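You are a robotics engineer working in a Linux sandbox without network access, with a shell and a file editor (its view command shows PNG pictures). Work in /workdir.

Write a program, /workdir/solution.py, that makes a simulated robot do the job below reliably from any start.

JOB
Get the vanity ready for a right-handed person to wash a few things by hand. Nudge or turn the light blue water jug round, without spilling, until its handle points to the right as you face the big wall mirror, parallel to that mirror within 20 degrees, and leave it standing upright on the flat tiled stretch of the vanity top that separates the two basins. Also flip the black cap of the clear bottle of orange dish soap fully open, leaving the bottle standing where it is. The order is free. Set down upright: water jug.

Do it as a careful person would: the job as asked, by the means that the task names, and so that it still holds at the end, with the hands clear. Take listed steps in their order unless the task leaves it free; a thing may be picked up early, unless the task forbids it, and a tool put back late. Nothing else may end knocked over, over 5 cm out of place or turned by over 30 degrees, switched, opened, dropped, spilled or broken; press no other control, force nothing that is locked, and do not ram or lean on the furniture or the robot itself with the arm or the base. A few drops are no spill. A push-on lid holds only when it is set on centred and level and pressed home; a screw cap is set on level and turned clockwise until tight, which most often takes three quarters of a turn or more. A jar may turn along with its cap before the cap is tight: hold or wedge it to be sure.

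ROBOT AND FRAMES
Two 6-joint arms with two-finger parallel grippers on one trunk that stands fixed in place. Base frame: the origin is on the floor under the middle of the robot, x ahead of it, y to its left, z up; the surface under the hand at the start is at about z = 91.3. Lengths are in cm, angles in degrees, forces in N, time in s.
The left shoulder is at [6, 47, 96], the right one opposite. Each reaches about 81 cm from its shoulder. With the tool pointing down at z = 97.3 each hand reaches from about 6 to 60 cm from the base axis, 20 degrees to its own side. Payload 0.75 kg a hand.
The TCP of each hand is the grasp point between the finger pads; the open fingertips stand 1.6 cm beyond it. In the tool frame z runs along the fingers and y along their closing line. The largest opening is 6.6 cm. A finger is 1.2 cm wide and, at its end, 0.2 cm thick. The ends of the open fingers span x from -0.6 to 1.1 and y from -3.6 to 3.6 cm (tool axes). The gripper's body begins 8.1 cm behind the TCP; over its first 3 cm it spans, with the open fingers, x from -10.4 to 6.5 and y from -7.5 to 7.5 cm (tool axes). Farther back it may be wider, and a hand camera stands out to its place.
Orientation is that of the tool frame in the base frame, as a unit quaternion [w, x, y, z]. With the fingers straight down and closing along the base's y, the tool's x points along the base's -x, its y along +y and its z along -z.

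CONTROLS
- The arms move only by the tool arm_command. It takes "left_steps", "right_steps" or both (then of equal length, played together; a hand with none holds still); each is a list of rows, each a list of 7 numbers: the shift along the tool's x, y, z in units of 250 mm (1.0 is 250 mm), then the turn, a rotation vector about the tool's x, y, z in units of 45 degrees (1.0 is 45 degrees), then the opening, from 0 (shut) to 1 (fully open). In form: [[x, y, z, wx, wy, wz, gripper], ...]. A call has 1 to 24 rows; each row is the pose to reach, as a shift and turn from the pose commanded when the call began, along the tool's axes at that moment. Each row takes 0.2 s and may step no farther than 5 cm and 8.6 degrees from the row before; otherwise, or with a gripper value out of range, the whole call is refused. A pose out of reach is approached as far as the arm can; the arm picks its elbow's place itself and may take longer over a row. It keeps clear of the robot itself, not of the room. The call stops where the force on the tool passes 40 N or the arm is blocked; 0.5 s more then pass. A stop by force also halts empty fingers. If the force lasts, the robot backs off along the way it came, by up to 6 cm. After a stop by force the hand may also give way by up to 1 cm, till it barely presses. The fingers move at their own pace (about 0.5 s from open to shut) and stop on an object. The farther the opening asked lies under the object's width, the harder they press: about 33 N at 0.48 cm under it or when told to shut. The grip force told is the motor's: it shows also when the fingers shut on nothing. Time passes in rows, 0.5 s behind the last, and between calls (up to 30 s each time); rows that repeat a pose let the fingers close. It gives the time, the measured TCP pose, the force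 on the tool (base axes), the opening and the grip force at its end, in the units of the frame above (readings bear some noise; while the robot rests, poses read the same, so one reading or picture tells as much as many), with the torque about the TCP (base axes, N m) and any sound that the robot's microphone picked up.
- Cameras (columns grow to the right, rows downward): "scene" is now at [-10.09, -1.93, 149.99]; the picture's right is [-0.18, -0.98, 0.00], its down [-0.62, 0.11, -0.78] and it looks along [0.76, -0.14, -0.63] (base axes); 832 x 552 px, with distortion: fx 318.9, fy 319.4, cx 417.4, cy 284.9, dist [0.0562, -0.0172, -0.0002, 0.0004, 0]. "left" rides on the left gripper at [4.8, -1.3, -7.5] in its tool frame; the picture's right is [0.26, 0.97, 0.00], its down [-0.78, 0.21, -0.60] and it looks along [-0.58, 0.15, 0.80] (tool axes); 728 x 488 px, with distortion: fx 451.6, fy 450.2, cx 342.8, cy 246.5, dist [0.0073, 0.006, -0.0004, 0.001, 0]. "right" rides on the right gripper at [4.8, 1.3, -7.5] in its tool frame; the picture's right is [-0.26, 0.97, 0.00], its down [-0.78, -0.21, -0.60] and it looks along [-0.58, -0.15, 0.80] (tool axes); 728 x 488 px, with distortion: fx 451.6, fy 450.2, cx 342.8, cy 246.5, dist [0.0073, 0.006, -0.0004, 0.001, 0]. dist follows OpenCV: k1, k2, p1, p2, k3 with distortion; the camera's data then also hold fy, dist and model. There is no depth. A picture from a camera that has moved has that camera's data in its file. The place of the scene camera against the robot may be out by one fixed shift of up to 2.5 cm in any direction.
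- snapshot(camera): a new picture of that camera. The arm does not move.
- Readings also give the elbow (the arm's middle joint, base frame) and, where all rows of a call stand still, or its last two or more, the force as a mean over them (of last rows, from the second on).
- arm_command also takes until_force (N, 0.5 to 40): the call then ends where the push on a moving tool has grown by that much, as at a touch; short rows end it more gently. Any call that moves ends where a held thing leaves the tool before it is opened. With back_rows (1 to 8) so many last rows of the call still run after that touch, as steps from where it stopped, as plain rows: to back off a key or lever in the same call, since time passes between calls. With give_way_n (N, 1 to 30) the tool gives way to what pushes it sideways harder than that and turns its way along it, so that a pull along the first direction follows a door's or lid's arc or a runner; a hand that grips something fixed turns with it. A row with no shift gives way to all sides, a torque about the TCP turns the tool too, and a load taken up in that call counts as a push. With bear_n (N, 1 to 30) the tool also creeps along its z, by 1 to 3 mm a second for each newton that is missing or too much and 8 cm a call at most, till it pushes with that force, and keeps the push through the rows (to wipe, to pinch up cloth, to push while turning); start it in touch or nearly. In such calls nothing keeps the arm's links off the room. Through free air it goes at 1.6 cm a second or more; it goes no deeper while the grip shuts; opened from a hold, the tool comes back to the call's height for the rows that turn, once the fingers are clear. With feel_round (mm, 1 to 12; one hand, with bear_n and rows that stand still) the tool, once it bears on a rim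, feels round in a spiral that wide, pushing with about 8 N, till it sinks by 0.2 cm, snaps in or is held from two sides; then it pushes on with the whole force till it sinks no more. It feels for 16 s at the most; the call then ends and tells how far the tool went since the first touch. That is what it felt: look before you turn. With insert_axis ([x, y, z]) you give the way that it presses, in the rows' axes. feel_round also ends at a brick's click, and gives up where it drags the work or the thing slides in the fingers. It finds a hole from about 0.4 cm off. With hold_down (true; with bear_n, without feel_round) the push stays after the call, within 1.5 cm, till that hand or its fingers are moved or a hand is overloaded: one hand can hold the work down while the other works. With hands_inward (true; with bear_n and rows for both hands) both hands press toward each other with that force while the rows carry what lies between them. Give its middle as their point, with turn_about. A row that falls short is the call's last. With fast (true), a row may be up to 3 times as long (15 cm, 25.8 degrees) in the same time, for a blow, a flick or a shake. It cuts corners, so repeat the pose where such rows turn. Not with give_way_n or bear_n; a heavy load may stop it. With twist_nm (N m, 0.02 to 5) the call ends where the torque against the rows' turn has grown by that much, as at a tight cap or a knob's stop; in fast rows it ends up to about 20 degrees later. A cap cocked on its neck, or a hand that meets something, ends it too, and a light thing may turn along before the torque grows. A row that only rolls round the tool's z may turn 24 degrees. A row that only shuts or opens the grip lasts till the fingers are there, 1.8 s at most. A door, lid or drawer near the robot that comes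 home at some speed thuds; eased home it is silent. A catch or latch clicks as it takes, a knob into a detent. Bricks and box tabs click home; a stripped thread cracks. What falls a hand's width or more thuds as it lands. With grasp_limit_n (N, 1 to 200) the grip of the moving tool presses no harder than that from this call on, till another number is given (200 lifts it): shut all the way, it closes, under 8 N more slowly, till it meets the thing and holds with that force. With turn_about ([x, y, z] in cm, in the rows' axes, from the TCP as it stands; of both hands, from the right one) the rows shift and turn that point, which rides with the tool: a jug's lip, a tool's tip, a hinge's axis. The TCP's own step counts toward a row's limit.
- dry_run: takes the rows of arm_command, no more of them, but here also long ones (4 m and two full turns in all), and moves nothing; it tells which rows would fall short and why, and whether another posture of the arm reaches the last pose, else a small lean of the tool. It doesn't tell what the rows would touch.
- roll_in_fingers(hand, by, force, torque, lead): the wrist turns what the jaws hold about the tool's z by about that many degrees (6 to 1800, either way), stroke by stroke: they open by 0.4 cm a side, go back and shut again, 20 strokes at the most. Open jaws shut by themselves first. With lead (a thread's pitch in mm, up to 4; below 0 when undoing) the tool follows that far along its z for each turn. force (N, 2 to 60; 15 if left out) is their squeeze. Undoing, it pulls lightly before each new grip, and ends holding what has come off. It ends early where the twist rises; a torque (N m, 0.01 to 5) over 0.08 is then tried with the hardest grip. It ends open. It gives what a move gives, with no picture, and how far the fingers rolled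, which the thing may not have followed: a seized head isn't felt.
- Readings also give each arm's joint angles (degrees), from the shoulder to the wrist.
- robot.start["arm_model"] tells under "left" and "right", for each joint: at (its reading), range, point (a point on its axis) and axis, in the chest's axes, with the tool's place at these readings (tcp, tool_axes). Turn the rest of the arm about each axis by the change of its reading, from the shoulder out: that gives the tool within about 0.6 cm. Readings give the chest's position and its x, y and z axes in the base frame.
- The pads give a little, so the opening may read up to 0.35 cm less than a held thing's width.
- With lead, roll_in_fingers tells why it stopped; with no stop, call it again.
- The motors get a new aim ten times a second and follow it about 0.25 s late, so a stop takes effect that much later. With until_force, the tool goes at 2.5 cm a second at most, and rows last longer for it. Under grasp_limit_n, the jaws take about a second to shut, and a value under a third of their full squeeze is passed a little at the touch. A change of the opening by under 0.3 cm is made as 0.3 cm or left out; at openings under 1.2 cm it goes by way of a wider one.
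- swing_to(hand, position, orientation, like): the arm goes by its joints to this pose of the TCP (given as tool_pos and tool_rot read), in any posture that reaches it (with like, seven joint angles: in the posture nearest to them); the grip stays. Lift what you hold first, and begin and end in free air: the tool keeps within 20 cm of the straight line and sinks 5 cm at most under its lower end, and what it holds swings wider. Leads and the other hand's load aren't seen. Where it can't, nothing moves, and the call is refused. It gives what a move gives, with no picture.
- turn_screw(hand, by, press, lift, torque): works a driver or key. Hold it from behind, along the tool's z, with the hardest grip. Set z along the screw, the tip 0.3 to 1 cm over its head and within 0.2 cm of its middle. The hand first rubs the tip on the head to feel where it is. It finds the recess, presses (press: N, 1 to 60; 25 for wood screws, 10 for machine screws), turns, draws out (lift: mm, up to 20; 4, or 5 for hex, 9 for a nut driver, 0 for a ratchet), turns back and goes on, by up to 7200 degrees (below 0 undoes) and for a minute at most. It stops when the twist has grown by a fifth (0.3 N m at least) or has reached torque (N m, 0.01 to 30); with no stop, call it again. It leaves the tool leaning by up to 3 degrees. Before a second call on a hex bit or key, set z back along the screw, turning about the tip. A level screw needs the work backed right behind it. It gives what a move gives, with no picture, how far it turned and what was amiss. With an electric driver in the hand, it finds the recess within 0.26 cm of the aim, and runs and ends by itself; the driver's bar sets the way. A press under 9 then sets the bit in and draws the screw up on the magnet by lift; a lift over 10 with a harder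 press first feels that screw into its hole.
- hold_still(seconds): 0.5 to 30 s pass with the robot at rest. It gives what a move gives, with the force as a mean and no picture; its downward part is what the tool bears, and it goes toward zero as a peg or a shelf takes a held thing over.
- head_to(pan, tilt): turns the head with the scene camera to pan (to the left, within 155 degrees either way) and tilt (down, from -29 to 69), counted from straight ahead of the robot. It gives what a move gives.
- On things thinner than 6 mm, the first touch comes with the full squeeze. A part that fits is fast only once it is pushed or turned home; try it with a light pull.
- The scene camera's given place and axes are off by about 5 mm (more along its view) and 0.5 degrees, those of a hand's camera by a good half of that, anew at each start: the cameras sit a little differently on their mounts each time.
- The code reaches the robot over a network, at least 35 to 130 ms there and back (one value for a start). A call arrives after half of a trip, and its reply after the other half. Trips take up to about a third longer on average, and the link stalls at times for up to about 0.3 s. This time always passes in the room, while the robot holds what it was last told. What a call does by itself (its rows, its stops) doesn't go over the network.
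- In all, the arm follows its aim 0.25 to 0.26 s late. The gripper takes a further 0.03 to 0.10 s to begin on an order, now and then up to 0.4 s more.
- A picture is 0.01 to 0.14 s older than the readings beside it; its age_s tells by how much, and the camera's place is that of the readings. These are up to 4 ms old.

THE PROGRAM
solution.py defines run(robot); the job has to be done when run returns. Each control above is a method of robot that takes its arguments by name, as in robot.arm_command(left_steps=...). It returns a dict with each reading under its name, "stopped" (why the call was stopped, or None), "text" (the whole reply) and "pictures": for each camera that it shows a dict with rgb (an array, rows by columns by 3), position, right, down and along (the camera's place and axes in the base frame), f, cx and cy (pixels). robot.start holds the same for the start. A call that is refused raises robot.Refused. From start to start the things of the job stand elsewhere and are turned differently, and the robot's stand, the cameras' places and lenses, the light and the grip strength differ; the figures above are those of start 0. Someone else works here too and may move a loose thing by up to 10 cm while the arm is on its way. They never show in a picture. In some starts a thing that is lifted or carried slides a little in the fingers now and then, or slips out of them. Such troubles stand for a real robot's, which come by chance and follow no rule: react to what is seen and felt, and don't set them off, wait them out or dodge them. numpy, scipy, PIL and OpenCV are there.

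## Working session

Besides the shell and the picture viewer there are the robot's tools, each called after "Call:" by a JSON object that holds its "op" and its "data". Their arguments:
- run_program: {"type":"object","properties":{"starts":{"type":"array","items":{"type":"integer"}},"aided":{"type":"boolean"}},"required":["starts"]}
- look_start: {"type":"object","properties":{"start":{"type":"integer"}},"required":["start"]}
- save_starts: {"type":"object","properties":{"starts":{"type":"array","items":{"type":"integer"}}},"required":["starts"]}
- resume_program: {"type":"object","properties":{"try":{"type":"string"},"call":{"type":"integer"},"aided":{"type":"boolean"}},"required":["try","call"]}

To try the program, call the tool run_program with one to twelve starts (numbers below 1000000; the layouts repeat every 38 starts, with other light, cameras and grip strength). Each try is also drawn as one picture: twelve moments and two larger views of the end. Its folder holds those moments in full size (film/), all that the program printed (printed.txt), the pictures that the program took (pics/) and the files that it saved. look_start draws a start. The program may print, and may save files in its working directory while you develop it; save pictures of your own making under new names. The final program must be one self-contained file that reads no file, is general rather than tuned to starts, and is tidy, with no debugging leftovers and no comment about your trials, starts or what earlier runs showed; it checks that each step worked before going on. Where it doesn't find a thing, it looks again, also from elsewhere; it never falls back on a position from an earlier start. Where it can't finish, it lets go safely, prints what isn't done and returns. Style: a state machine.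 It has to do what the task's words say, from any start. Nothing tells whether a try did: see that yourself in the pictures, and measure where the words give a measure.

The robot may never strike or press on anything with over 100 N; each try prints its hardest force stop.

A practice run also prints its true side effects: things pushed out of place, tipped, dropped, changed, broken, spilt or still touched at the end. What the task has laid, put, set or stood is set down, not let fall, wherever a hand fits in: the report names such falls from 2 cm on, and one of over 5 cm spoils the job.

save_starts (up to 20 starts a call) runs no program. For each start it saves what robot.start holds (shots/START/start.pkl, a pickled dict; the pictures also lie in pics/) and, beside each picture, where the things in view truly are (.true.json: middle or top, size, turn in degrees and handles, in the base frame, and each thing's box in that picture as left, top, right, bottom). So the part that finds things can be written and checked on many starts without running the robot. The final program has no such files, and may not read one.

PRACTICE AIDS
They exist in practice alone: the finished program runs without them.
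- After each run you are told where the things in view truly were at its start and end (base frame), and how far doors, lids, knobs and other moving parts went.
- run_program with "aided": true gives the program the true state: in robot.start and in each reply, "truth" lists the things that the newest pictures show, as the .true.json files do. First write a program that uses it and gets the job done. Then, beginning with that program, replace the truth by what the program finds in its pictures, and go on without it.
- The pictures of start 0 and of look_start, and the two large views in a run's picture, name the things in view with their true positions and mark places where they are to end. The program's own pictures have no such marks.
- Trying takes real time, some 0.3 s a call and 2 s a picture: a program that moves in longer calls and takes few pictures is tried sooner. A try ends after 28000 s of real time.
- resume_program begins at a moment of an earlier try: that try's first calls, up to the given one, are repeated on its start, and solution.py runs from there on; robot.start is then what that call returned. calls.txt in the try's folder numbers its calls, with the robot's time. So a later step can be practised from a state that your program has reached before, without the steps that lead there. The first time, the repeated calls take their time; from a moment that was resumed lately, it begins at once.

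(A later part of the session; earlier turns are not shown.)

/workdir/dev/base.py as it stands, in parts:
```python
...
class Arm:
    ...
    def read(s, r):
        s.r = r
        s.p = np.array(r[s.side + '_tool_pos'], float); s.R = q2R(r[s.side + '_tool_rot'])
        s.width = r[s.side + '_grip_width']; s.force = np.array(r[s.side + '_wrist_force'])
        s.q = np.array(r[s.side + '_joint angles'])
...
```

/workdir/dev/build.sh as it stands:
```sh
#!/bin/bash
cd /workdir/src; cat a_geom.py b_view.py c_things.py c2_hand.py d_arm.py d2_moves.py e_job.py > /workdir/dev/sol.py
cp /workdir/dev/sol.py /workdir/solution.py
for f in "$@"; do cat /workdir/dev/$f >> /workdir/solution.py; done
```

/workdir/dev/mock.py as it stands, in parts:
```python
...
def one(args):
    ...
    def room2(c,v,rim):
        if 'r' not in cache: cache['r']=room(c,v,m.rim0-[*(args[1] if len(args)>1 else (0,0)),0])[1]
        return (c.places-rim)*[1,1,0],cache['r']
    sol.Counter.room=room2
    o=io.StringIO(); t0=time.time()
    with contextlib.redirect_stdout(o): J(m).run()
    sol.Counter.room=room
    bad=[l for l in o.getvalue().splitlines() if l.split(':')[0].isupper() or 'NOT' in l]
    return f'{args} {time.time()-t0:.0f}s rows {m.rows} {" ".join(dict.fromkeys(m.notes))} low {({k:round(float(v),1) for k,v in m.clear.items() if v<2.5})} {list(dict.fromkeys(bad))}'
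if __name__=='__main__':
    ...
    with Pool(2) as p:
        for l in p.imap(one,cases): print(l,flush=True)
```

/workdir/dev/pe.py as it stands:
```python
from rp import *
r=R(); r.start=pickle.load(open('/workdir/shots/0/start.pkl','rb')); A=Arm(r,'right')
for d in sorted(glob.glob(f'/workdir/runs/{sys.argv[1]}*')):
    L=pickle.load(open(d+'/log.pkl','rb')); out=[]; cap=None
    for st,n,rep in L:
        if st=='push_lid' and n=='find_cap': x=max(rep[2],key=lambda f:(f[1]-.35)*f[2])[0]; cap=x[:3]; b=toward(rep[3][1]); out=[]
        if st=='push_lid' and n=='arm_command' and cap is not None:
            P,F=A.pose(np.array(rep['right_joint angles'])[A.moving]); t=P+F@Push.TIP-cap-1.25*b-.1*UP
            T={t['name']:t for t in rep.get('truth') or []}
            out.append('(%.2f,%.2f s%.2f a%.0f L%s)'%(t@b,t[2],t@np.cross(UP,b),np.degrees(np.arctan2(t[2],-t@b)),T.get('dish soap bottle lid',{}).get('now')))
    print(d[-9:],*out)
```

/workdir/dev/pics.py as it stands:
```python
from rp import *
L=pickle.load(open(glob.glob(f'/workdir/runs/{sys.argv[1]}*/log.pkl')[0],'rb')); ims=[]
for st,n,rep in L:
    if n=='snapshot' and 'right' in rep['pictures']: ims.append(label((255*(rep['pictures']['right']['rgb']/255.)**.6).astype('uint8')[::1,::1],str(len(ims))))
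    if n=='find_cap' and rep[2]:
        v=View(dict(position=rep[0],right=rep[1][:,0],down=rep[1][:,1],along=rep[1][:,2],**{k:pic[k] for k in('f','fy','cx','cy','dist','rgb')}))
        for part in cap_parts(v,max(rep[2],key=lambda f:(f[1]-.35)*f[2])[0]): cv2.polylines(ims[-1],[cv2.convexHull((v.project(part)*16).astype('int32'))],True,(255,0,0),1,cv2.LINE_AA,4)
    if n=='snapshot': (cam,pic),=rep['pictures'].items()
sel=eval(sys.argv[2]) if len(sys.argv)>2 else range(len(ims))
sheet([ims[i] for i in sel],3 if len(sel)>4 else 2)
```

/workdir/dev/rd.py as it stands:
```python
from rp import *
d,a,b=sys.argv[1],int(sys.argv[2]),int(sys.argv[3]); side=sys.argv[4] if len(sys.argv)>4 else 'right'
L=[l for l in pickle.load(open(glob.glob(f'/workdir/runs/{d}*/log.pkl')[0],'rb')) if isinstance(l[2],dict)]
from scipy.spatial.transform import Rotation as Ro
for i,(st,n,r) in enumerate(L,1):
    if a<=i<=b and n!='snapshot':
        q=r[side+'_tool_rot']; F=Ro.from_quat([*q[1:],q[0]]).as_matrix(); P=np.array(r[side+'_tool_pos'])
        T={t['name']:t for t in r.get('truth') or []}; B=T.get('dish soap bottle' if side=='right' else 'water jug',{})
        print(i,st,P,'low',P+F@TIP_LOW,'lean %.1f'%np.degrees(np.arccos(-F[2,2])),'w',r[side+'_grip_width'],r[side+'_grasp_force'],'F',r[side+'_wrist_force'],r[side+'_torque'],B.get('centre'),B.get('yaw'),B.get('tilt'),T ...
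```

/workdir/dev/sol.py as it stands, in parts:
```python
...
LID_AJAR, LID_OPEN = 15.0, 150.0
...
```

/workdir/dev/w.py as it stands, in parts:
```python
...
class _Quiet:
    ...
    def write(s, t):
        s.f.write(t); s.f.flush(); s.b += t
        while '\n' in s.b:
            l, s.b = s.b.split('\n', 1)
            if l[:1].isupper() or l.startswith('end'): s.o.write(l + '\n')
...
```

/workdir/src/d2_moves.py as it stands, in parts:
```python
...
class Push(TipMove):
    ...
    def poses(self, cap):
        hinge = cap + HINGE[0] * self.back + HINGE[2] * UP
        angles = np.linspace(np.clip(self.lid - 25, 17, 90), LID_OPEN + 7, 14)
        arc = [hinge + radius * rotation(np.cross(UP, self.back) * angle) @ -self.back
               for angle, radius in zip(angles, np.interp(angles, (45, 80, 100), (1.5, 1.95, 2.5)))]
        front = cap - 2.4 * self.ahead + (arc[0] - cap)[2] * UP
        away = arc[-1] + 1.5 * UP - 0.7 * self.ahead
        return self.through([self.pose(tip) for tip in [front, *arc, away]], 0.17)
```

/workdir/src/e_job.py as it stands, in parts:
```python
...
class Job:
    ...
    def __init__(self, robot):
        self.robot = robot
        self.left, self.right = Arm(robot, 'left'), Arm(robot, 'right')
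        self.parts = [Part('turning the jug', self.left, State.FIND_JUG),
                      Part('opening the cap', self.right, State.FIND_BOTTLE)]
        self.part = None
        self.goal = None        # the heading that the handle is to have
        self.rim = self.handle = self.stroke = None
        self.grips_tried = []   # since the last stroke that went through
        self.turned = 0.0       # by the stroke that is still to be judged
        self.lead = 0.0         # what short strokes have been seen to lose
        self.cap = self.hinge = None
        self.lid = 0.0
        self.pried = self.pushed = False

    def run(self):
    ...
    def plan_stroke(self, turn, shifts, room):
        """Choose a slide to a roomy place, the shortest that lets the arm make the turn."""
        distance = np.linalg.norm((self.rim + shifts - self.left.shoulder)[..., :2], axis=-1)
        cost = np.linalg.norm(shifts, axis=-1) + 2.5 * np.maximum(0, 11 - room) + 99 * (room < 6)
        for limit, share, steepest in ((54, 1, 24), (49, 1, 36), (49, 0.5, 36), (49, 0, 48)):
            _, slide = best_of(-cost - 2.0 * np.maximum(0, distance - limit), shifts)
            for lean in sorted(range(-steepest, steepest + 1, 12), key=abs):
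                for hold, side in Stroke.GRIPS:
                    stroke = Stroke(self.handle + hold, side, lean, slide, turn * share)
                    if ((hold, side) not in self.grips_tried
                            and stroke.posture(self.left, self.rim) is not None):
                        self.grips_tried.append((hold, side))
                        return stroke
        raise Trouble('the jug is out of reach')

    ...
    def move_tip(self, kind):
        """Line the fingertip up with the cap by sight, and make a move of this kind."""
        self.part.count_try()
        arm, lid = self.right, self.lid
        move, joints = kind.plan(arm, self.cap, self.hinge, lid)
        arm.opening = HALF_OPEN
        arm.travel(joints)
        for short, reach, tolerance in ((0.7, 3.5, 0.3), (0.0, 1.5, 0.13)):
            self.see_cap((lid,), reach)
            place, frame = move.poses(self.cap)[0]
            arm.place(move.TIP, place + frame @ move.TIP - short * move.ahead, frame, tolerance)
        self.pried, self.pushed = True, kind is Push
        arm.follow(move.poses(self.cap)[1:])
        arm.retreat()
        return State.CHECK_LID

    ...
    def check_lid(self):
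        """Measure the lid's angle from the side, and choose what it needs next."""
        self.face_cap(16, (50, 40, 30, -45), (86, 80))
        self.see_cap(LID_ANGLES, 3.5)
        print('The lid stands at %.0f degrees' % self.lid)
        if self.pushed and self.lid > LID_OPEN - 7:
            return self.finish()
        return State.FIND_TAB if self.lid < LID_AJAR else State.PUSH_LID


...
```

```bash
cd /workdir; python3 - <<'E'
p='src/d2_moves.py'; s=open(p).read()
s=s.replace("LID_OPEN + 7, 14)","LID_OPEN + 13, 14)").replace("[front, *arc, away]], 0.17)","[front, *arc, arc[-1], away]], 0.17)")
open(p,'w').write(s)
p='src/e_job.py'; s=open(p).read()
s=s.replace("        self.pried = self.pushed = False\n","        self.pried, self.pushes = False, 0\n")
s=s.replace("        self.pried, self.pushed = True, kind is Push\n","        self.pried, self.pushes = True, self.pushes + 1 if kind is Push else 0\n")
s=s.replace("if self.pushed and self.lid > LID_OPEN - 7:","if self.pushes and self.lid > LID_OPEN - min(2 * self.pushes, 8):")
open(p,'w').write(s)
E
bash dev/build.sh w.py
```

```text
(no output)
```

Call:
{"op": "run_program", "data": {"starts": [506,578,619,651,694,720], "aided": true}}

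```text
start 506: the program ran to its end; ended at 186 s after 70 calls; force stops 0; side effects: none; picture: runs/034_start506/film.png
truly, at the start (base frame, cm): water jug middle [45.0, 15.3, 98.3], turned 19.0 degrees; dish soap bottle lid middle [62.7, -26.2, 110.7], turned to -0.0 degrees (shut 0.0, open 150.0); grey cleaning cloth middle [37.9, 38.7, 92.6], its own corners [[27.5, 30.3, 86.7], [52.0, 33.9, 93.3], [51.7, 41.8, 89.5], [26.3, 46.4, 87.4]], 36% lying open; dish soap bottle middle [62.8, -26.2, 100.8], turned -62.0 degrees; window side drain stopper middle [53.5, 56.5, 80.1], slid to 0.0 (shut 0.0, open 0.8); doorway side drain stopper middle [53.5, -58.0, 80.1], slid to 0.0 (shut 0.0, open 0.8); measuring tub middle [37.4, -88.8, 101.3], turned -60.0 degrees
truly, at the end (base frame, cm): water jug middle [45.3, 12.4, 98.3], turned -80.0 degrees; vanity top top [57.0, -1.0, 91.3], turned 0.0 degrees; dish soap bottle lid middle [65.0, -25.0, 110.8], turned to 150.0 degrees (shut 0.0, open 150.0); grey cleaning cloth middle [37.9, 38.7, 92.6], its own corners [[27.5, 30.3, 86.7], [52.0, 33.9, 93.3], [51.7, 41.8, 89.5], [26.3, 46.4, 87.4]], 36% lying open; dish soap bottle middle [62.8, -26.2, 100.8], turned -63.0 degrees; window side drain stopper middle [53.5, 56.5, 80.1], slid to 0.0 (shut 0.0, open 0.8); doorway side drain stopper middle [53.5, -58.0, 80.1], slid to 0.0 (shut 0.0, open 0.8); measuring tub middle [37.4, -88.8, 101.3], turned -60.0 degrees
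truly, parts that move: dish soap bottle lid turns from 0 (shut) to 150 (open) degrees: -0 at the start, -0 to 150 on the way, 150 at the end; window side drain stopper slides from 0 (shut) to 8 (open) mm: 0 at the start, 0 to 0 on the way, 0 at the end; doorway side drain stopper slides from 0 (shut) to 8 (open) mm: 0 at the start, 0 to 0 on the way, 0 at the end; window side cold tap turns from 0 (shut) to 80 (open) degrees: 0 at the start, 0 to 0 on the way, 0 at the end; doorway side hot tap turns from 0 (shut) to 80 (open) degrees: 0 at the start, 0 to 0 on the way, 0 at the end; doorway side drain lift rod slides from 0 (shut) to 24 (open) mm: -0 at the start, -0 to -0 on the way, -0 at the end; doorway side cold tap turns from 0 (shut) to 80 (open) degrees: 0 at the start, 0 to 0 on the way, 0 at the end
The handle is -106 degrees off, with 10 cm of room round the jug
The handle is -8 degrees off, with 10 cm of room round the jug
The lid stands at 4 degrees
The lid stands at 82 degrees
The lid stands at 153 degrees
Done: turning the jug
Done: opening the cap
end t=185

start 578: the program ran to its end; ended at 141 s after 51 calls; force stops 0; side effects: none; picture: runs/034_start578/film.png
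truly, at the start (base frame, cm): water jug middle [34.9, 9.7, 98.3], turned -25.0 degrees; dish soap bottle lid middle [57.7, -31.2, 110.7], turned to -0.0 degrees (shut 0.0, open 150.0); grey cleaning cloth middle [32.9, 33.7, 92.6], its own corners [[22.5, 25.3, 86.7], [47.0, 28.9, 93.3], [46.7, 36.8, 89.5], [21.3, 41.4, 87.4]], 36% lying open; dish soap bottle middle [57.8, -31.2, 100.8], turned -62.0 degrees; orange cleaning cloth middle [42.7, -10.1, 94.5], its own corners [[39.4, -23.4, 91.6], [54.2, -11.1, 91.6], [48.4, -1.1, 91.6], [29.4, -5.0, 91.6]], 57% lying open; window side drain stopper middle [48.5, 51.5, 80.1], slid to 0.0 (shut 0.0, open 0.8); window side cold tap middle [68.8, 42.4, 95.9], turned to 0.0 degrees (shut 0.0, open 80.0)
truly, at the end (base frame, cm): water jug middle [36.1, 9.0, 98.3], turned -88.0 degrees; vanity top top [52.0, -6.0, 91.3], turned 0.0 degrees; dish soap bottle lid middle [60.0, -30.0, 110.8], turned to 150.0 degrees (shut 0.0, open 150.0); grey cleaning cloth middle [32.9, 33.7, 92.6], its own corners [[22.5, 25.3, 86.7], [47.0, 28.9, 93.3], [46.7, 36.8, 89.5], [21.3, 41.4, 87.4]], 36% lying open; dish soap bottle middle [57.8, -31.2, 100.8], turned -62.0 degrees; orange cleaning cloth middle [42.7, -10.1, 94.5], its own corners [[39.4, -23.4, 91.6], [54.2, -11.1, 91.6], [48.4, -1.1, 91.6], [29.4, -5.0, 91.6]], 57% lying open; window side drain stopper middle [48.5, 51.5, 80.1], slid to 0.0 (shut 0.0, open 0.8); window side cold tap middle [68.8, 42.4, 95.9], turned to 0.0 degrees (shut 0.0, open 80.0)
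truly, parts that move: dish soap bottle lid turns from 0 (shut) to 150 (open) degrees: -0 at the start, -0 to 150 on the way, 150 at the end; window side drain stopper slides from 0 (shut) to 8 (open) mm: 0 at the start, 0 to 0 on the way, 0 at the end; window side cold tap turns from 0 (shut) to 80 (open) degrees: 0 at the start, 0 to 0 on the way, 0 at the end; doorway side hot tap turns from 0 (shut) to 80 (open) degrees: 0 at the start, 0 to 0 on the way, 0 at the end; doorway side drain lift rod slides from 0 (shut) to 24 (open) mm: -0 at the start, -0 to -0 on the way, -0 at the end; doorway side drain stopper slides from 0 (shut) to 8 (open) mm: 0 at the start, 0 to 0 on the way, 0 at the end; doorway side cold tap turns from 0 (shut) to 80 (open) degrees: 0 at the start, 0 to 0 on the way, 0 at the end
The handle is -60 degrees off, with 8 cm of room round the jug
The handle is -2 degrees off, with 10 cm of room round the jug
The lid stands at 138 degrees
The lid stands at 158 degrees
Done: turning the jug
Done: opening the cap
end t=140

start 619: the program ran to its end; ended at 150 s after 53 calls; force stops 0; side effects: none; picture: runs/034_start619/film.png
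truly, at the start (base frame, cm): water jug middle [38.6, 8.9, 98.3], turned 19.0 degrees; dish soap bottle lid middle [62.7, -31.2, 110.7], turned to -0.0 degrees (shut 0.0, open 150.0); grey cleaning cloth middle [37.9, 33.7, 92.6], its own corners [[27.5, 25.3, 86.7], [52.0, 28.9, 93.3], [51.7, 36.8, 89.5], [26.3, 41.4, 87.4]], 36% lying open; dish soap bottle middle [62.8, -31.2, 100.8], turned -62.0 degrees; window side drain stopper middle [53.5, 51.5, 80.1], slid to 0.0 (shut 0.0, open 0.8)
truly, at the end (base frame, cm): water jug middle [41.4, 7.2, 98.3], turned -86.0 degrees; vanity top top [57.0, -6.0, 91.3], turned 0.0 degrees; dish soap bottle lid middle [65.0, -30.0, 110.8], turned to 150.0 degrees (shut 0.0, open 150.0); grey cleaning cloth middle [37.9, 33.7, 92.6], its own corners [[27.5, 25.3, 86.7], [52.0, 28.9, 93.3], [51.7, 36.8, 89.5], [26.3, 41.4, 87.4]], 36% lying open; dish soap bottle middle [62.8, -31.2, 100.8], turned -62.0 degrees; window side drain stopper middle [53.5, 51.5, 80.1], slid to 0.0 (shut 0.0, open 0.8)
truly, parts that move: dish soap bottle lid turns from 0 (shut) to 150 (open) degrees: -0 at the start, -0 to 150 on the way, 150 at the end; window side drain stopper slides from 0 (shut) to 8 (open) mm: 0 at the start, 0 to 0 on the way, 0 at the end; window side cold tap turns from 0 (shut) to 80 (open) degrees: 0 at the start, 0 to 0 on the way, 0 at the end; doorway side hot tap turns from 0 (shut) to 80 (open) degrees: 0 at the start, 0 to 0 on the way, 0 at the end; doorway side drain stopper slides from 0 (shut) to 8 (open) mm: 0 at the start, 0 to 0 on the way, 0 at the end; doorway side cold tap turns from 0 (shut) to 80 (open) degrees: 0 at the start, 0 to 0 on the way, 0 at the end
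The handle is -110 degrees off, with 6 cm of room round the jug
The handle is -2 degrees off, with 10 cm of room round the jug
The lid stands at 99 degrees
The lid stands at 152 degrees
Done: turning the jug
Done: opening the cap
end t=149

start 651: the program ran to its end; ended at 139 s after 51 calls; force stops 0; side effects: none; picture: runs/034_start651/film.png
truly, at the start (base frame, cm): water jug middle [31.5, 19.7, 98.4], turned 62.0 degrees; dish soap bottle lid middle [57.7, -26.2, 110.7], turned to -0.0 degrees (shut 0.0, open 150.0); grey cleaning cloth middle [32.9, 38.7, 92.6], its own corners [[22.5, 30.3, 86.7], [47.0, 33.9, 93.3], [46.7, 41.8, 89.5], [21.3, 46.4, 87.4]], 36% lying open; dish soap bottle middle [57.8, -26.2, 100.8], turned -62.0 degrees; window side drain stopper middle [48.5, 56.5, 80.1], slid to 0.0 (shut 0.0, open 0.8); doorway side drain stopper middle [48.5, -58.0, 80.1], slid to 0.0 (shut 0.0, open 0.8); window side cold tap middle [68.8, 47.4, 95.9], turned to 0.0 degrees (shut 0.0, open 80.0); doorway side hot tap middle [68.8, -47.1, 95.9], turned to 0.0 degrees (shut 0.0, open 80.0); measuring tub middle [32.4, -88.8, 101.3], turned -60.0 degrees
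truly, at the end (base frame, cm): water jug middle [37.1, 14.6, 98.3], turned -89.0 degrees; vanity top top [52.0, -1.0, 91.3], turned 0.0 degrees; dish soap bottle lid middle [60.0, -25.0, 110.8], turned to 150.0 degrees (shut 0.0, open 150.0); grey cleaning cloth middle [32.9, 38.7, 92.6], its own corners [[22.5, 30.3, 86.7], [47.0, 33.9, 93.3], [46.7, 41.8, 89.5], [21.3, 46.4, 87.4]], 36% lying open; dish soap bottle middle [57.8, -26.2, 100.8], turned -62.0 degrees; window side drain stopper middle [48.5, 56.5, 80.1], slid to 0.0 (shut 0.0, open 0.8); doorway side drain stopper middle [48.5, -58.0, 80.1], slid to 0.0 (shut 0.0, open 0.8); window side cold tap middle [68.8, 47.4, 95.9], turned to 0.0 degrees (shut 0.0, open 80.0); doorway side hot tap middle [68.8, -47.1, 95.9], turned to 0.0 degrees (shut 0.0, open 80.0)
truly, parts that move: dish soap bottle lid turns from 0 (shut) to 150 (open) degrees: -0 at the start, -0 to 150 on the way, 150 at the end; window side drain stopper slides from 0 (shut) to 8 (open) mm: 0 at the start, 0 to 0 on the way, 0 at the end; doorway side drain stopper slides from 0 (shut) to 8 (open) mm: 0 at the start, 0 to 0 on the way, 0 at the end; window side cold tap turns from 0 (shut) to 80 (open) degrees: 0 at the start, 0 to 0 on the way, 0 at the end; doorway side hot tap turns from 0 (shut) to 80 (open) degrees: 0 at the start, 0 to 0 on the way, 0 at the end; doorway side drain lift rod slides from 0 (shut) to 24 (open) mm: -0 at the start, -0 to -0 on the way, -0 at the end; doorway side cold tap turns from 0 (shut) to 80 (open) degrees: 0 at the start, 0 to 0 on the way, 0 at the end
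The handle is -154 degrees off, with 5 cm of room round the jug
The handle is 0 degrees off, with 10 cm of room round the jug
The lid stands at 107 degrees
The lid stands at 156 degrees
Done: turning the jug
Done: opening the cap
end t=139

start 694: the program ran to its end; ended at 140 s after 53 calls; force stops 0; side effects: none; picture: runs/034_start694/film.png
truly, at the start (base frame, cm): water jug middle [49.9, 24.5, 98.3], turned 145.0 degrees; dish soap bottle lid middle [57.7, -26.2, 110.7], turned to -0.0 degrees (shut 0.0, open 150.0); grey cleaning cloth middle [32.9, 38.7, 92.6], its own corners [[22.5, 30.3, 86.7], [47.0, 33.9, 93.3], [46.7, 41.8, 89.5], [21.3, 46.4, 87.4]], 36% lying open; dish soap bottle middle [57.8, -26.2, 100.8], turned -62.0 degrees; window side drain stopper middle [48.5, 56.5, 80.1], slid to 0.0 (shut 0.0, open 0.8); doorway side drain stopper middle [48.5, -58.0, 80.1], slid to 0.0 (shut 0.0, open 0.8); doorway side hot tap middle [68.8, -47.1, 95.9], turned to 0.0 degrees (shut 0.0, open 80.0); window side cold tap middle [68.8, 47.4, 95.9], turned to 0.0 degrees (shut 0.0, open 80.0)
truly, at the end (base frame, cm): water jug middle [51.9, 20.3, 98.3], turned -91.0 degrees; dish soap bottle lid middle [60.0, -25.0, 110.8], turned to 150.0 degrees (shut 0.0, open 150.0); grey cleaning cloth middle [32.9, 38.7, 92.6], its own corners [[22.5, 30.3, 86.7], [47.0, 33.9, 93.3], [46.7, 41.8, 89.5], [21.3, 46.4, 87.4]], 36% lying open; dish soap bottle middle [57.8, -26.2, 100.8], turned -62.0 degrees; window side drain stopper middle [48.5, 56.5, 80.1], slid to 0.0 (shut 0.0, open 0.8); doorway side drain stopper middle [48.5, -58.0, 80.1], slid to 0.0 (shut 0.0, open 0.8); window side cold tap middle [68.8, 47.4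, 95.9], turned to 0.0 degrees (shut 0.0, open 80.0); doorway side hot tap middle [68.8, -47.1, 95.9], turned to 0.0 degrees (shut 0.0, open 80.0)
truly, parts that move: dish soap bottle lid turns from 0 (shut) to 150 (open) degrees: -0 at the start, -0 to 150 on the way, 150 at the end; window side drain stopper slides from 0 (shut) to 8 (open) mm: 0 at the start, 0 to 0 on the way, 0 at the end; doorway side drain stopper slides from 0 (shut) to 8 (open) mm: 0 at the start, 0 to 0 on the way, 0 at the end; doorway side hot tap turns from 0 (shut) to 80 (open) degrees: 0 at the start, 0 to 0 on the way, 0 at the end; window side cold tap turns from 0 (shut) to 80 (open) degrees: 0 at the start, 0 to 0 on the way, 0 at the end; doorway side drain lift rod slides from 0 (shut) to 24 (open) mm: -0 at the start, -0 to -0 on the way, -0 at the end; doorway side cold tap turns from 0 (shut) to 80 (open) degrees: 0 at the start, 0 to 0 on the way, 0 at the end
The handle is 120 degrees off, with 11 cm of room round the jug
The handle is 2 degrees off, with 10 cm of room round the jug
The lid stands at 40 degrees
The lid stands at 154 degrees
Done: turning the jug
Done: opening the cap
end t=140

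start 720: the program ran to its end; ended at 143 s after 53 calls; force stops 0; side effects: none; picture: runs/034_start720/film.png
truly, at the start (base frame, cm): water jug middle [49.5, 17.9, 98.3], turned 163.0 degrees; dish soap bottle lid middle [57.7, -31.2, 110.7], turned to -0.0 degrees (shut 0.0, open 150.0); grey cleaning cloth middle [32.9, 33.7, 92.6], its own corners [[22.5, 25.3, 86.7], [47.0, 28.9, 93.3], [46.7, 36.8, 89.5], [21.3, 41.4, 87.4]], 36% lying open; dish soap bottle middle [57.8, -31.2, 100.8], turned -62.0 degrees; window side drain stopper middle [48.5, 51.5, 80.1], slid to 0.0 (shut 0.0, open 0.8); doorway side drain stopper middle [48.5, -63.0, 80.1], slid to 0.0 (shut 0.0, open 0.8); window side cold tap middle [68.8, 42.4, 95.9], turned to 0.0 degrees (shut 0.0, open 80.0); doorway side hot tap middle [68.8, -52.1, 95.9], turned to 0.0 degrees (shut 0.0, open 80.0); orange cleaning cloth middle [42.7, -10.1, 94.5], its own corners [[39.4, -23.4, 91.6], [54.2, -11.1, 91.6], [48.4, -1.1, 91.6], [29.4, -5.0, 91.6]], 57% lying open
truly, at the end (base frame, cm): water jug middle [48.2, 12.1, 98.3], turned -92.0 degrees; vanity top top [52.0, -6.0, 91.3], turned 0.0 degrees; dish soap bottle lid middle [60.0, -30.0, 110.8], turned to 150.0 degrees (shut 0.0, open 150.0); grey cleaning cloth middle [32.9, 33.7, 92.6], its own corners [[22.5, 25.3, 86.7], [47.0, 28.9, 93.3], [46.7, 36.8, 89.5], [21.3, 41.4, 87.4]], 36% lying open; dish soap bottle middle [57.8, -31.2, 100.8], turned -63.0 degrees; window side drain stopper middle [48.5, 51.5, 80.1], slid to 0.0 (shut 0.0, open 0.8); doorway side drain stopper middle [48.5, -63.0, 80.1], slid to 0.0 (shut 0.0, open 0.8); window side cold tap middle [68.8, 42.4, 95.9], turned to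 0.0 degrees (shut 0.0, open 80.0); doorway side hot tap middle [68.8, -52.1, 95.9], turned to 0.0 degrees (shut 0.0, open 80.0); orange cleaning cloth middle [42.7, -10.1, 94.5], its own corners [[39.4, -23.4, 91.6], [54.2, -11.1, 91.6], [48.4, -1.1, 91.6], [29.4, -5.0, 91.6]], 57% lying open
truly, parts that move: dish soap bottle lid turns from 0 (shut) to 150 (open) degrees: -0 at the start, -0 to 150 on the way, 150 at the end; window side drain stopper slides from 0 (shut) to 8 (open) mm: 0 at the start, 0 to 0 on the way, 0 at the end; doorway side drain stopper slides from 0 (shut) to 8 (open) mm: 0 at the start, 0 to 0 on the way, 0 at the end; window side cold tap turns from 0 (shut) to 80 (open) degrees: 0 at the start, 0 to 0 on the way, 0 at the end; doorway side hot tap turns from 0 (shut) to 80 (open) degrees: 0 at the start, 0 to 0 on the way, 0 at the end; doorway side drain lift rod slides from 0 (shut) to 24 (open) mm: -0 at the start, -0 to -0 on the way, -0 at the end; doorway side cold tap turns from 0 (shut) to 80 (open) degrees: 0 at the start, 0 to 0 on the way, 0 at the end
The handle is 110 degrees off, with 10 cm of room round the jug
The handle is 2 degrees off, with 10 cm of room round the jug
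The lid stands at 113 degrees
The lid stands at 156 degrees
Done: turning the jug
Done: opening the cap
end t=142
```

```bash
cd /workdir/dev; python3 sm.py 034; python3 pe.py 034
```

```text
034_start506 H-106 [turn -106 slide [0.3 0.85] lean 0 hold 130 side -90] gJ0.75 w0.29 H-8 find_tabC0.75 (37: 0.155 at 31, others 0.062) T1pr-0.0 L4 (57: 0.070 at 82, others 0.032) (41: 0.228 at 26, others 0.065) T1pr-0.0 L82 L153
034_start578 fJ0.68 iJ0.68 H-60 [turn -60 slide [3.41 1.65] lean 0 hold 90 side -90] gJ0.78 w0.34 H-2 (42: 0.118 at 28, others 0.026) T1pr-0.0 L138 L158
034_start619 H-110 [turn -110 slide [4.26 1.92] lean 0 hold 130 side -90] gJ0.84 w0.26 H-2 (41: 0.130 at 26, others 0.028) T1pr0.0 L99 L152
034_start651 H-154 [turn -154 slide [ 6.04 -0.14] lean 0 hold 90 side -90] gJ0.93 w0.29 H0 (50: 0.243 at 27, others 0.052) L107 T1pu150.0 L156 rJ0.69
034_start694 H120 [turn 120 slide [ 0.3 -0.23] lean 0 hold -50 side -90] gJ0.79 w0.29 F30 F30 H2 find_tabC0.70 (39: 0.201 at 29, others 0.074) T1pr-0.0 L40 check_lidC0.76 L154
034_start720 H110 [turn 110 slide [-2.7 -2.63] lean 24 hold -130 side -90] gJ0.86 w0.42 iJ0.67 H2 (40: 0.214 at 28, others 0.056) T1pr-0.0 L113 check_lidC0.70 L156
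_start506 (-3.55,1.57 s-0.54 a24 L88.0) (-3.50,1.47 s-0.70 a23 L88.0) (-0.21,1.95 s-0.07 a84 L90.4) (2.17,1.19 s-0.18 a151 L144.3) (1.85,1.79 s-0.15 a136 L150.0) (-2.00,7.20 s-1.16 a74 L150.0)
_start578 (-3.53,2.22 s-0.68 a32 L136.1) (0.20,2.43 s-0.15 a95 L136.1) (2.36,1.52 s0.01 a147 L150.0) (1.68,2.38 s-0.30 a125 L150.0) (-2.41,8.06 s-1.44 a73 L150.0)
_start619 (-3.62,1.77 s-0.62 a26 L101.0) (0.05,2.13 s0.07 a91 L101.0) (2.23,1.36 s0.20 a149 L150.0) (1.75,2.07 s0.06 a130 L150.0) (-2.10,7.45 s-0.80 a74 L150.0)
_start651 (-3.55,1.91 s-0.74 a28 L113.9) (0.13,2.22 s0.17 a93 L113.9) (2.31,1.22 s0.19 a152 L150.0) (1.71,2.26 s-0.15 a127 L150.0) (-2.27,7.73 s-1.19 a74 L150.0)
_start694 (-3.58,0.33 s-0.74 a5 L40.6) (-0.81,1.44 s0.19 a61 L72.0) (2.25,1.16 s0.00 a153 L150.0) (1.72,1.87 s-0.23 a133 L150.0) (-2.19,7.24 s-1.38 a73 L150.0)
_start720 (-3.46,1.95 s-0.76 a29 L119.8) (-3.61,2.42 s-0.49 a34 L119.8) (-3.53,2.11 s-0.67 a31 L119.8) (0.27,2.34 s-0.11 a97 L119.8) (2.36,1.10 s-0.15 a155 L150.0) (1.80,2.06 s-0.22 a131 L150.0) (-2.04,7.54 s-1.38 a75 L150.0)
```

```bash
cd /workdir/dev; sed -n '/^find_bottle/,/^push_lid/p' ../runs/034_start506/full.txt | cut -c1-110;  python3 rd.py 034_start506 26 54 | grep pry | cut -c1-220; python3 pics.py 034_start506 "[2,3,7,8]"
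```

```text
find_bottle t=52 call 19
   find_bottle [ 63.5 -26.  110.3]
   find_cap [ 63.01 -27.03 110.9    0.95  -0.03  19.76   0.  ] share 0.89  | J[45.3, 12.4, 98.3] y-80.0 t0 B[6
find_tab t=58 call 22
   find_cap [ 63.12 -27.59 110.47   1.36   1.19  19.36  -0.07] share 0.75  | J[45.3, 12.4, 98.3] y-80.0 t0 B[6
   gloss from 37: 0.155 at 31, others 0.062
pry_lid t=60 call 24
   find_cap [ 63.84 -28.63 111.81   1.04  -0.78  31.3    0.14] share 1.00  | J[45.3, 12.4, 98.3] y-80.0 t0 B[6
   place 1 moves, miss [ 0.07 -0.24 -0.07] askew 0.9
   find_cap [ 63.87 -28.66 111.67   0.95  -0.93  31.15  -0.17] share 1.00  | J[45.3, 12.4, 98.3] y-80.0 t0 B[6
   place 2 moves, miss [ 0.08 -0.07  0.01] askew 1.1
   tilt 1 pry_lid lid -0.0
check_lid t=90 call 35
   find_cap [ 63.6  -27.56 112.36   0.18  -2.35  33.02   4.49] share 0.86 [(4, 38), (17, 29), (60, 11), (87, -
The lid stands at 4 degrees
   force 26
find_tab t=93 call 37
   find_cap [ 63.11 -27.39 111.08   0.33  -0.66  29.86   0.  ] share 0.92  | J[45.3, 12.4, 98.3] y-80.0 t0 B[6
   gloss from 57: 0.070 at 82, others 0.032
   find_cap [ 63.2  -27.45 110.37   2.22   1.43  30.71  -0.76] share 0.86  | J[45.3, 12.4, 98.3] y-80.0 t0 B[6
   gloss from 41: 0.228 at 26, others 0.065
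pry_lid t=104 call 41
   find_cap [ 63.81 -28.7  111.48   0.66  -0.54  25.61  -0.43] share 1.00  | J[45.3, 12.4, 98.3] y-80.0 t0 B[6
   place 1 moves, miss [-0.    0.1  -0.02] askew 0.5
   find_cap [ 63.81 -28.62 111.41   0.73  -0.81  26.94   0.27] share 1.00  | J[45.3, 12.4, 98.3] y-80.0 t0 B[6
   place 2 moves, miss [0.08 0.07 0.07] askew 0.5
   tilt 1 pry_lid lid -0.0
check_lid t=133 call 52
   find_cap [ 63.69 -27.78 112.47   1.73  -2.38  25.79  82.41] share 0.92 [(-25, 39), (39, 29), (60, 34), (82,
The lid stands at 82 degrees
push_lid t=136 call 54
26 pry_lid [ 57.91 -31.71 114.62] low [ 59.36 -31.   114.58] lean 88.6 w 3.19 0.0 F [1.6, 2.0, 7.0] [-0.25, 0.22, -0.31] [62.8, -26.2, 100.8] -62.0 0 -0.0
28 pry_lid [ 60.49 -31.56 113.97] low [ 61.95 -30.86 113.92] lean 88.2 w 3.19 0.0 F [-13.7, -3.4, -1.6] [0.02, -0.2, 0.36] [62.8, -26.2, 100.8] -62.0 0 -0.0
30 pry_lid [ 61.13 -31.09 113.79] low [ 62.59 -30.39 113.74] lean 88.2 w 3.19 0.0 F [-15.7, -4.2, -0.9] [0.06, -0.19, 0.35] [62.8, -26.2, 100.8] -62.0 0 -0.0
31 pry_lid [ 61.11 -31.02 113.92] low [ 62.57 -30.32 113.86] lean 88.0 w 3.19 0.1 F [3.3, -1.2, -7.5] [0.01, -0.11, 0.29] [62.8, -26.2, 100.8] -62.0 0 -0.0
32 pry_lid [ 62.15 -30.25 114.03] low [ 63.61 -29.54 114.03] lean 90.0 w 3.1 0.0 F [6.9, 0.4, 11.8] [-0.19, 0.17, -0.31] [62.9, -26.1, 100.8] -62.0 1 -0.0
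33 pry_lid [ 62.98 -31.75 113.27] low [ 64.36 -30.94 113.02] lean 88.7 w 3.19 0.0 F [19.8, 3.4, 0.5] [-0.21, 0.24, -0.33] [62.8, -26.1, 100.8] -64.0 0 0.0
34 pry_lid [ 61.64 -32.79 113.62] low [ 63.02 -31.98 113.37] lean 88.7 w 3.19 0.0 F [19.0, 3.1, -0.6] [-0.01, 0.16, -0.34] [62.8, -26.1, 100.8] -64.0 0 0.0
35 pry_lid [ 58.15 -35.25 117.88] low [ 59.53 -34.45 117.62] lean 88.5 w 3.19 0.1 F [17.5, 2.6, 1.5] [-0.08, 0.1, -0.43] [62.8, -26.1, 100.8] -64.0 0 0.0
42 pry_lid [ 56.83 -28.44 116.53] low [ 58.24 -27.68 116.31] lean 85.2 w 3.19 0.0 F [2.0, 2.6, 6.6] [-0.18, 0.13, -0.38] [62.8, -26.1, 100.8] -64.0 0 0.0
43 pry_lid [ 57.56 -31.21 114.53] low [ 59.07 -30.63 114.49] lean 88.7 w 3.19 0.1 F [0.6, 2.2, 4.8] [-0.09, 0.25, -0.34] [62.8, -26.1, 100.8] -64.0 0 0.0
45 pry_lid [ 60.21 -31.08 113.73] low [ 61.72 -30.5  113.69] lean 88.7 w 3.19 0.2 F [-16.0, -1.4, -1.1] [-0.05, 0.22, -0.28] [62.8, -26.1, 100.8] -64.0 0 0.0
47 pry_lid [ 60.81 -30.57 113.65] low [ 62.32 -29.99 113.61] lean 88.6 w 3.19 0.0 F [-15.0, -5.7, -2.6] [0.09, -0.23, 0.3] [62.8, -26.1, 100.8] -64.0 0 0.0
48 pry_lid [ 60.89 -30.63 113.69] low [ 62.4  -30.05 113.65] lean 88.5 w 3.19 0.0 F [-13.9, -1.8, -2.4] [0.12, -0.03, 0.06] [62.8, -26.1, 100.8] -64.0 0 0.0
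49 pry_lid [ 61.91 -29.95 113.18] low [ 63.42 -29.37 113.15] lean 89.0 w 3.15 0.0 F [3.4, 1.5, 7.7] [-0.2, 0.29, -0.31] [62.8, -26.0, 100.8] -64.0 1 -0.0
50 pry_lid [ 62.63 -31.81 113.22] low [ 64.08 -31.13 112.97] lean 88.8 w 3.19 0.0 F [19.3, 4.5, -0.5] [-0.12, 0.28, -0.35] [62.8, -26.2, 100.8] -63.0 0 88.0
51 pry_lid [ 61.25 -32.56 113.43] low [ 62.7  -31.88 113.18] lean 88.9 w 3.19 0.2 F [18.1, 4.7, -0.6] [-0.13, 0.21, -0.36] [62.8, -26.2, 100.8] -63.0 0 88.0
52 pry_lid [ 57.57 -34.7  117.76] low [ 59.02 -34.03 117.51] lean 88.9 w 3.19 0.1 F [16.6, 1.8, -0.6] [0.14, -0.17, 0.37] [62.8, -26.2, 100.8] -63.0 0 88.0
```

View /workdir/runs/034_start694/film.png

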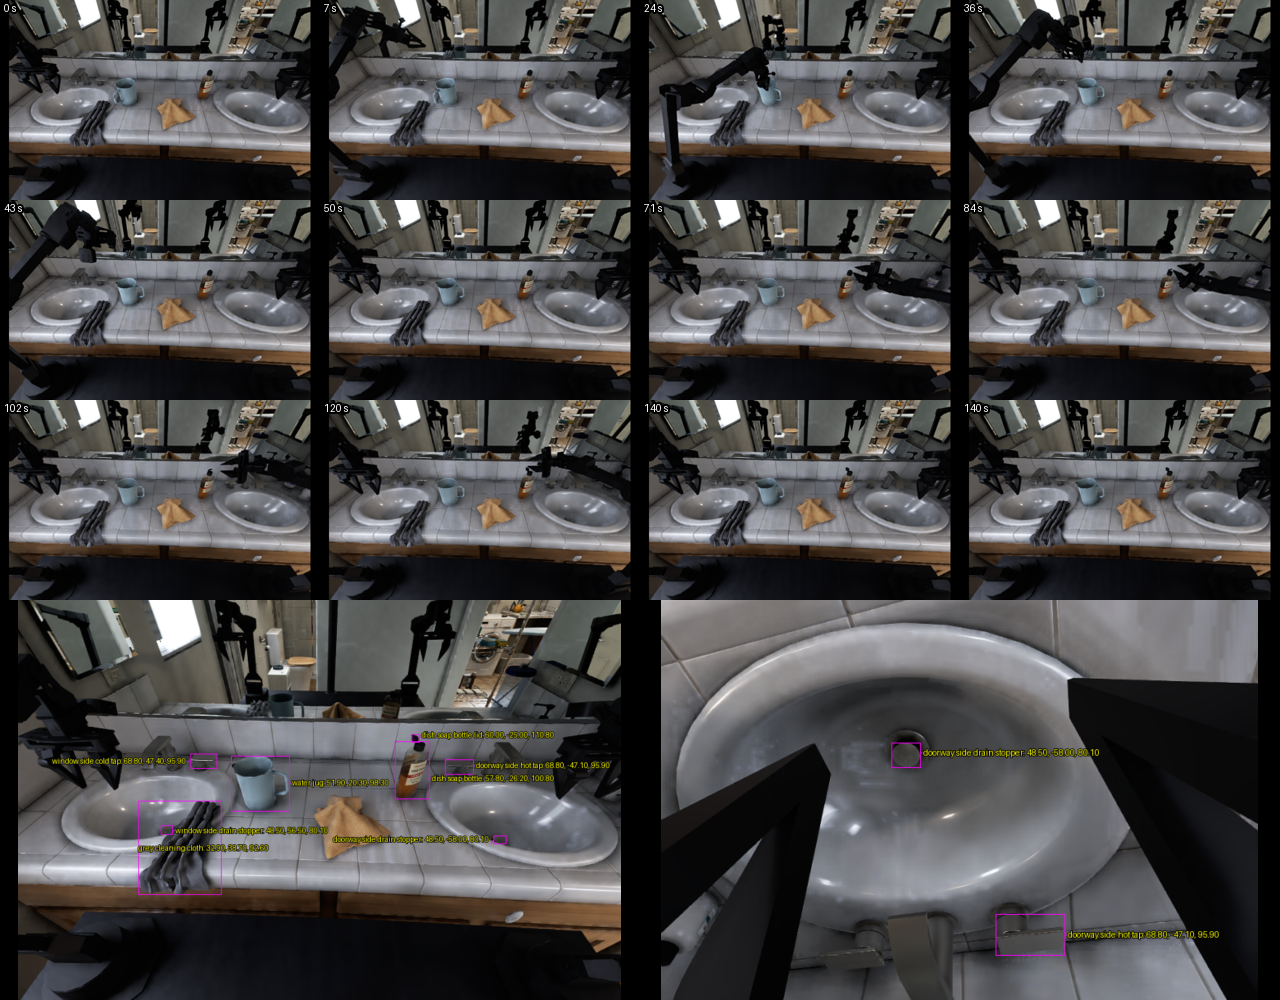

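View /workdir/start0/pics/000_scene.png

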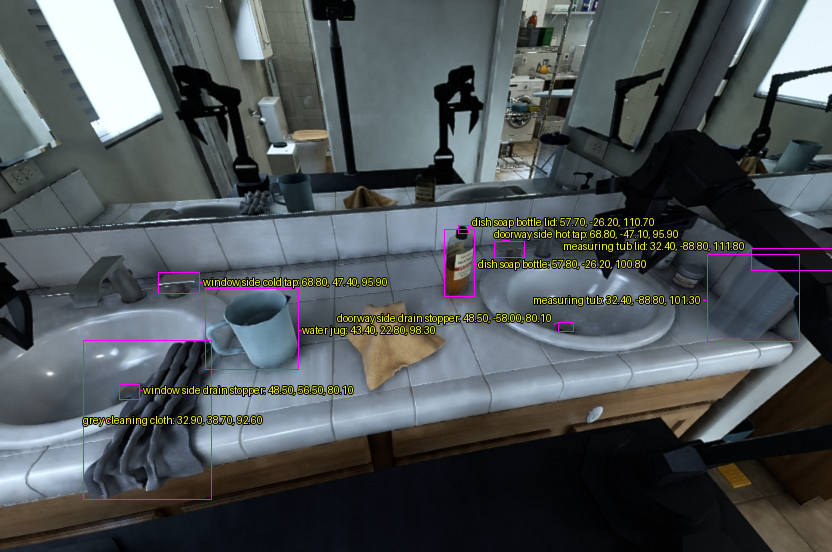

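```bash
cd /workdir; grep -l "vanity top" shots/*/pics/*.true.json | wc -l; python3 - <<'E'
import pickle,glob
for run in ('034_start694','034_start720'):
    L=pickle.load(open(f'/workdir/runs/{run}/log.pkl','rb'))
    for i,(st,n,r) in enumerate(L):
        if isinstance(r,dict):
            for t in r.get('truth') or []:
                if t['name']=='vanity top' and n=='snapshot': print(run,st,list(r['pictures']),t)
E
```

```text
0
034_start694 inspect_jug ['left'] {'name': 'vanity top', 'top': [52.0, -1.0, 91.3], 'size': [48.0, 56.0], 'yaw': 0.0}
034_start694 inspect_jug ['scene'] {'name': 'vanity top', 'top': [52.0, -1.0, 91.3], 'size': [48.0, 56.0], 'yaw': 0.0}
034_start694 find_tab ['right'] {'name': 'vanity top', 'top': [52.0, -1.0, 91.3], 'size': [48.0, 56.0], 'yaw': 0.0}
034_start694 check_lid ['right'] {'name': 'vanity top', 'top': [52.0, -1.0, 91.3], 'size': [48.0, 56.0], 'yaw': 0.0}
034_start694 check_lid ['right'] {'name': 'vanity top', 'top': [52.0, -1.0, 91.3], 'size': [48.0, 56.0], 'yaw': 0.0}
034_start694 review ['scene'] {'name': 'vanity top', 'top': [52.0, -1.0, 91.3], 'size': [48.0, 56.0], 'yaw': 0.0}
034_start694 review ['scene'] {'name': 'vanity top', 'top': [52.0, -1.0, 91.3], 'size': [48.0, 56.0], 'yaw': 0.0}
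034_start720 inspect_jug ['left'] {'name': 'vanity top', 'top': [52.0, -6.0, 91.3], 'size': [48.0, 56.0], 'yaw': 0.0}
034_start720 inspect_jug ['scene'] {'name': 'vanity top', 'top': [52.0, -6.0, 91.3], 'size': [48.0, 56.0], 'yaw': 0.0}
034_start720 inspect_jug ['left'] {'name': 'vanity top', 'top': [52.0, -6.0, 91.3], 'size': [48.0, 56.0], 'yaw': 0.0}
034_start720 inspect_jug ['scene'] {'name': 'vanity top', 'top': [52.0, -6.0, 91.3], 'size': [48.0, 56.0], 'yaw': 0.0}
034_start720 find_bottle ['scene'] {'name': 'vanity top', 'top': [52.0, -6.0, 91.3], 'size': [48.0, 56.0], 'yaw': 0.0}
034_start720 find_bottle ['right'] {'name': 'vanity top', 'top': [52.0, -6.0, 91.3], 'size': [48.0, 56.0], 'yaw': 0.0}
034_start720 find_tab ['right'] {'name': 'vanity top', 'top': [52.0, -6.0, 91.3], 'size': [48.0, 56.0], 'yaw': 0.0}
034_start720 pry_lid ['right'] {'name': 'vanity top', 'top': [52.0, -6.0, 91.3], 'size': [48.0, 56.0], 'yaw': 0.0}
034_start720 pry_lid ['right'] {'name': 'vanity top', 'top': [52.0, -6.0, 91.3], 'size': [48.0, 56.0], 'yaw': 0.0}
034_start720 check_lid ['right'] {'name': 'vanity top', 'top': [52.0, -6.0, 91.3], 'size': [48.0, 56.0], 'yaw': 0.0}
034_start720 push_lid ['right'] {'name': 'vanity top', 'top': [52.0, -6.0, 91.3], 'size': [48.0, 56.0], 'yaw': 0.0}
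034_start720 push_lid ['right'] {'name': 'vanity top', 'top': [52.0, -6.0, 91.3], 'size': [48.0, 56.0], 'yaw': 0.0}
034_start720 check_lid ['right'] {'name': 'vanity top', 'top': [52.0, -6.0, 91.3], 'size': [48.0, 56.0], 'yaw': 0.0}
034_start720 review ['scene'] {'name': 'vanity top', 'top': [52.0, -6.0, 91.3], 'size': [48.0, 56.0], 'yaw': 0.0}
034_start720 review ['scene'] {'name': 'vanity top', 'top': [52.0, -6.0, 91.3], 'size': [48.0, 56.0], 'yaw': 0.0}
```

```bash
cd /workdir/dev; python3 - <<'E'
s=open('mock.py').read()
s=s.replace("    return f'{args} {time","    rel=(m.rim-m.cap+[*(args[2] if len(args)>2 else (0,0)),0]-[-5.8,25.2,0])[:2]\n    if len(sys.argv)>2: return f'{args[0]}:{rel}x{sum(n[:5]==\"[turn\" for n in m.notes)}{\"!\" if bad else \"\"}'\n    return f'{args} {time")
s=s.replace("print(l,flush=True)","print(l,flush=True,end='\\n' if len(sys.argv)<3 else '  ')")
open('mock.py','w').write(s)
E
bash build.sh w.py; OMP_NUM_THREADS=1 python3 mock.py "[(n,) for n in range(38)]" short; echo; echo; sed -i 's/np.maximum(0, 11 - room)/np.maximum(0, 12.5 - room)/' ../src/e_job.py; bash build.sh w.py;  OMP_NUM_THREADS=1 python3 mock.py "[(n,) for n in range(38)]" short
```

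```text
0:[-8.  21.5]x1  1:[-7.5 21.5]x1  2:[-10.5  17.5]x1  3:[-14.5  18. ]x1  4:[-13.  24.]x1  5:[-15.5  19. ]x1  6:[-4.5 21.5]x1  7:[-7.5 19.5]x1  8:[-15.   16.5]x1  9:[-13.   24.5]x1  10:[ 0. 24.]x1  11:[-15.5  15.5]x1  12:[-14.   16.5]x1  13:[-1.5 24.5]x1  14:[-13.5  20. ]x1  15:[-4. 19.]x1  16:[-11.5  18. ]x1  17:[-13.   15.5]x1  18:[-13.5  15.5]x1  19:[-4.  23.5]x1  20:[-13.5  19. ]x1  21:[-9.5 20. ]x1  22:[-15.  21.]x1  23:[-13.5  19. ]x1  24:[-13.5  21.5]x1  25:[-13.5  21. ]x1  26:[-14.   19.5]x2  27:[-9. 21.]x1  28:[-4.  16.5]x1  29:[-15.5  23.5]x1  30:[-6.  19.5]x1  31:[-5. 18.]x1  32:[-9. 21.]x2  33:[-6. 18.]x1  34:[-12.   22.5]x1  35:[ 0. 26.]x1  36:[-1. 23.]x1  37:[-11.5  19. ]x1  

0:[-7.5 20. ]x1  1:[-8.5 20. ]x1  2:[-11.  19.]x1  3:[-13.   19.5]x1  4:[-11.5  23. ]x1  5:[-14.  19.]x1  6:[-11.   18.5]x1  7:[-7.5 18. ]x1  8:[-13.5  18. ]x1  9:[-11.5  24. ]x1  10:[ 1. 23.]x1  11:[-14.  18.]x1  12:[-13.5  18.5]x1  13:[-0.5 23. ]x1  14:[-16.   22.5]x1  15:[-4.5 18.5]x1  16:[-12.5  17. ]x1  17:[-11.5  17.5]x1  18:[-12.  18.]x1  19:[-8. 20.]x1  20:[-13.   19.5]x1  21:[-13.   19.5]x1  22:[-15.  21.]x1  23:[-12.  20.]x1  24:[-12.  21.]x1  25:[-13.   21.5]x1  26:[-13.  18.]x2  27:[-10.  20.]x1  28:[-4.  17.5]x1  29:[-15.5  23.5]x1  30:[-7.  18.5]x1  31:[-5.5 17. ]x1  32:[-10.   19.5]x2  33:[-6.  19.5]x1  34:[-10.5  21. ]x1  35:[ 0. 26.]x1  36:[-1. 23.]x1  37:[-12.5  17.5]x1  
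```

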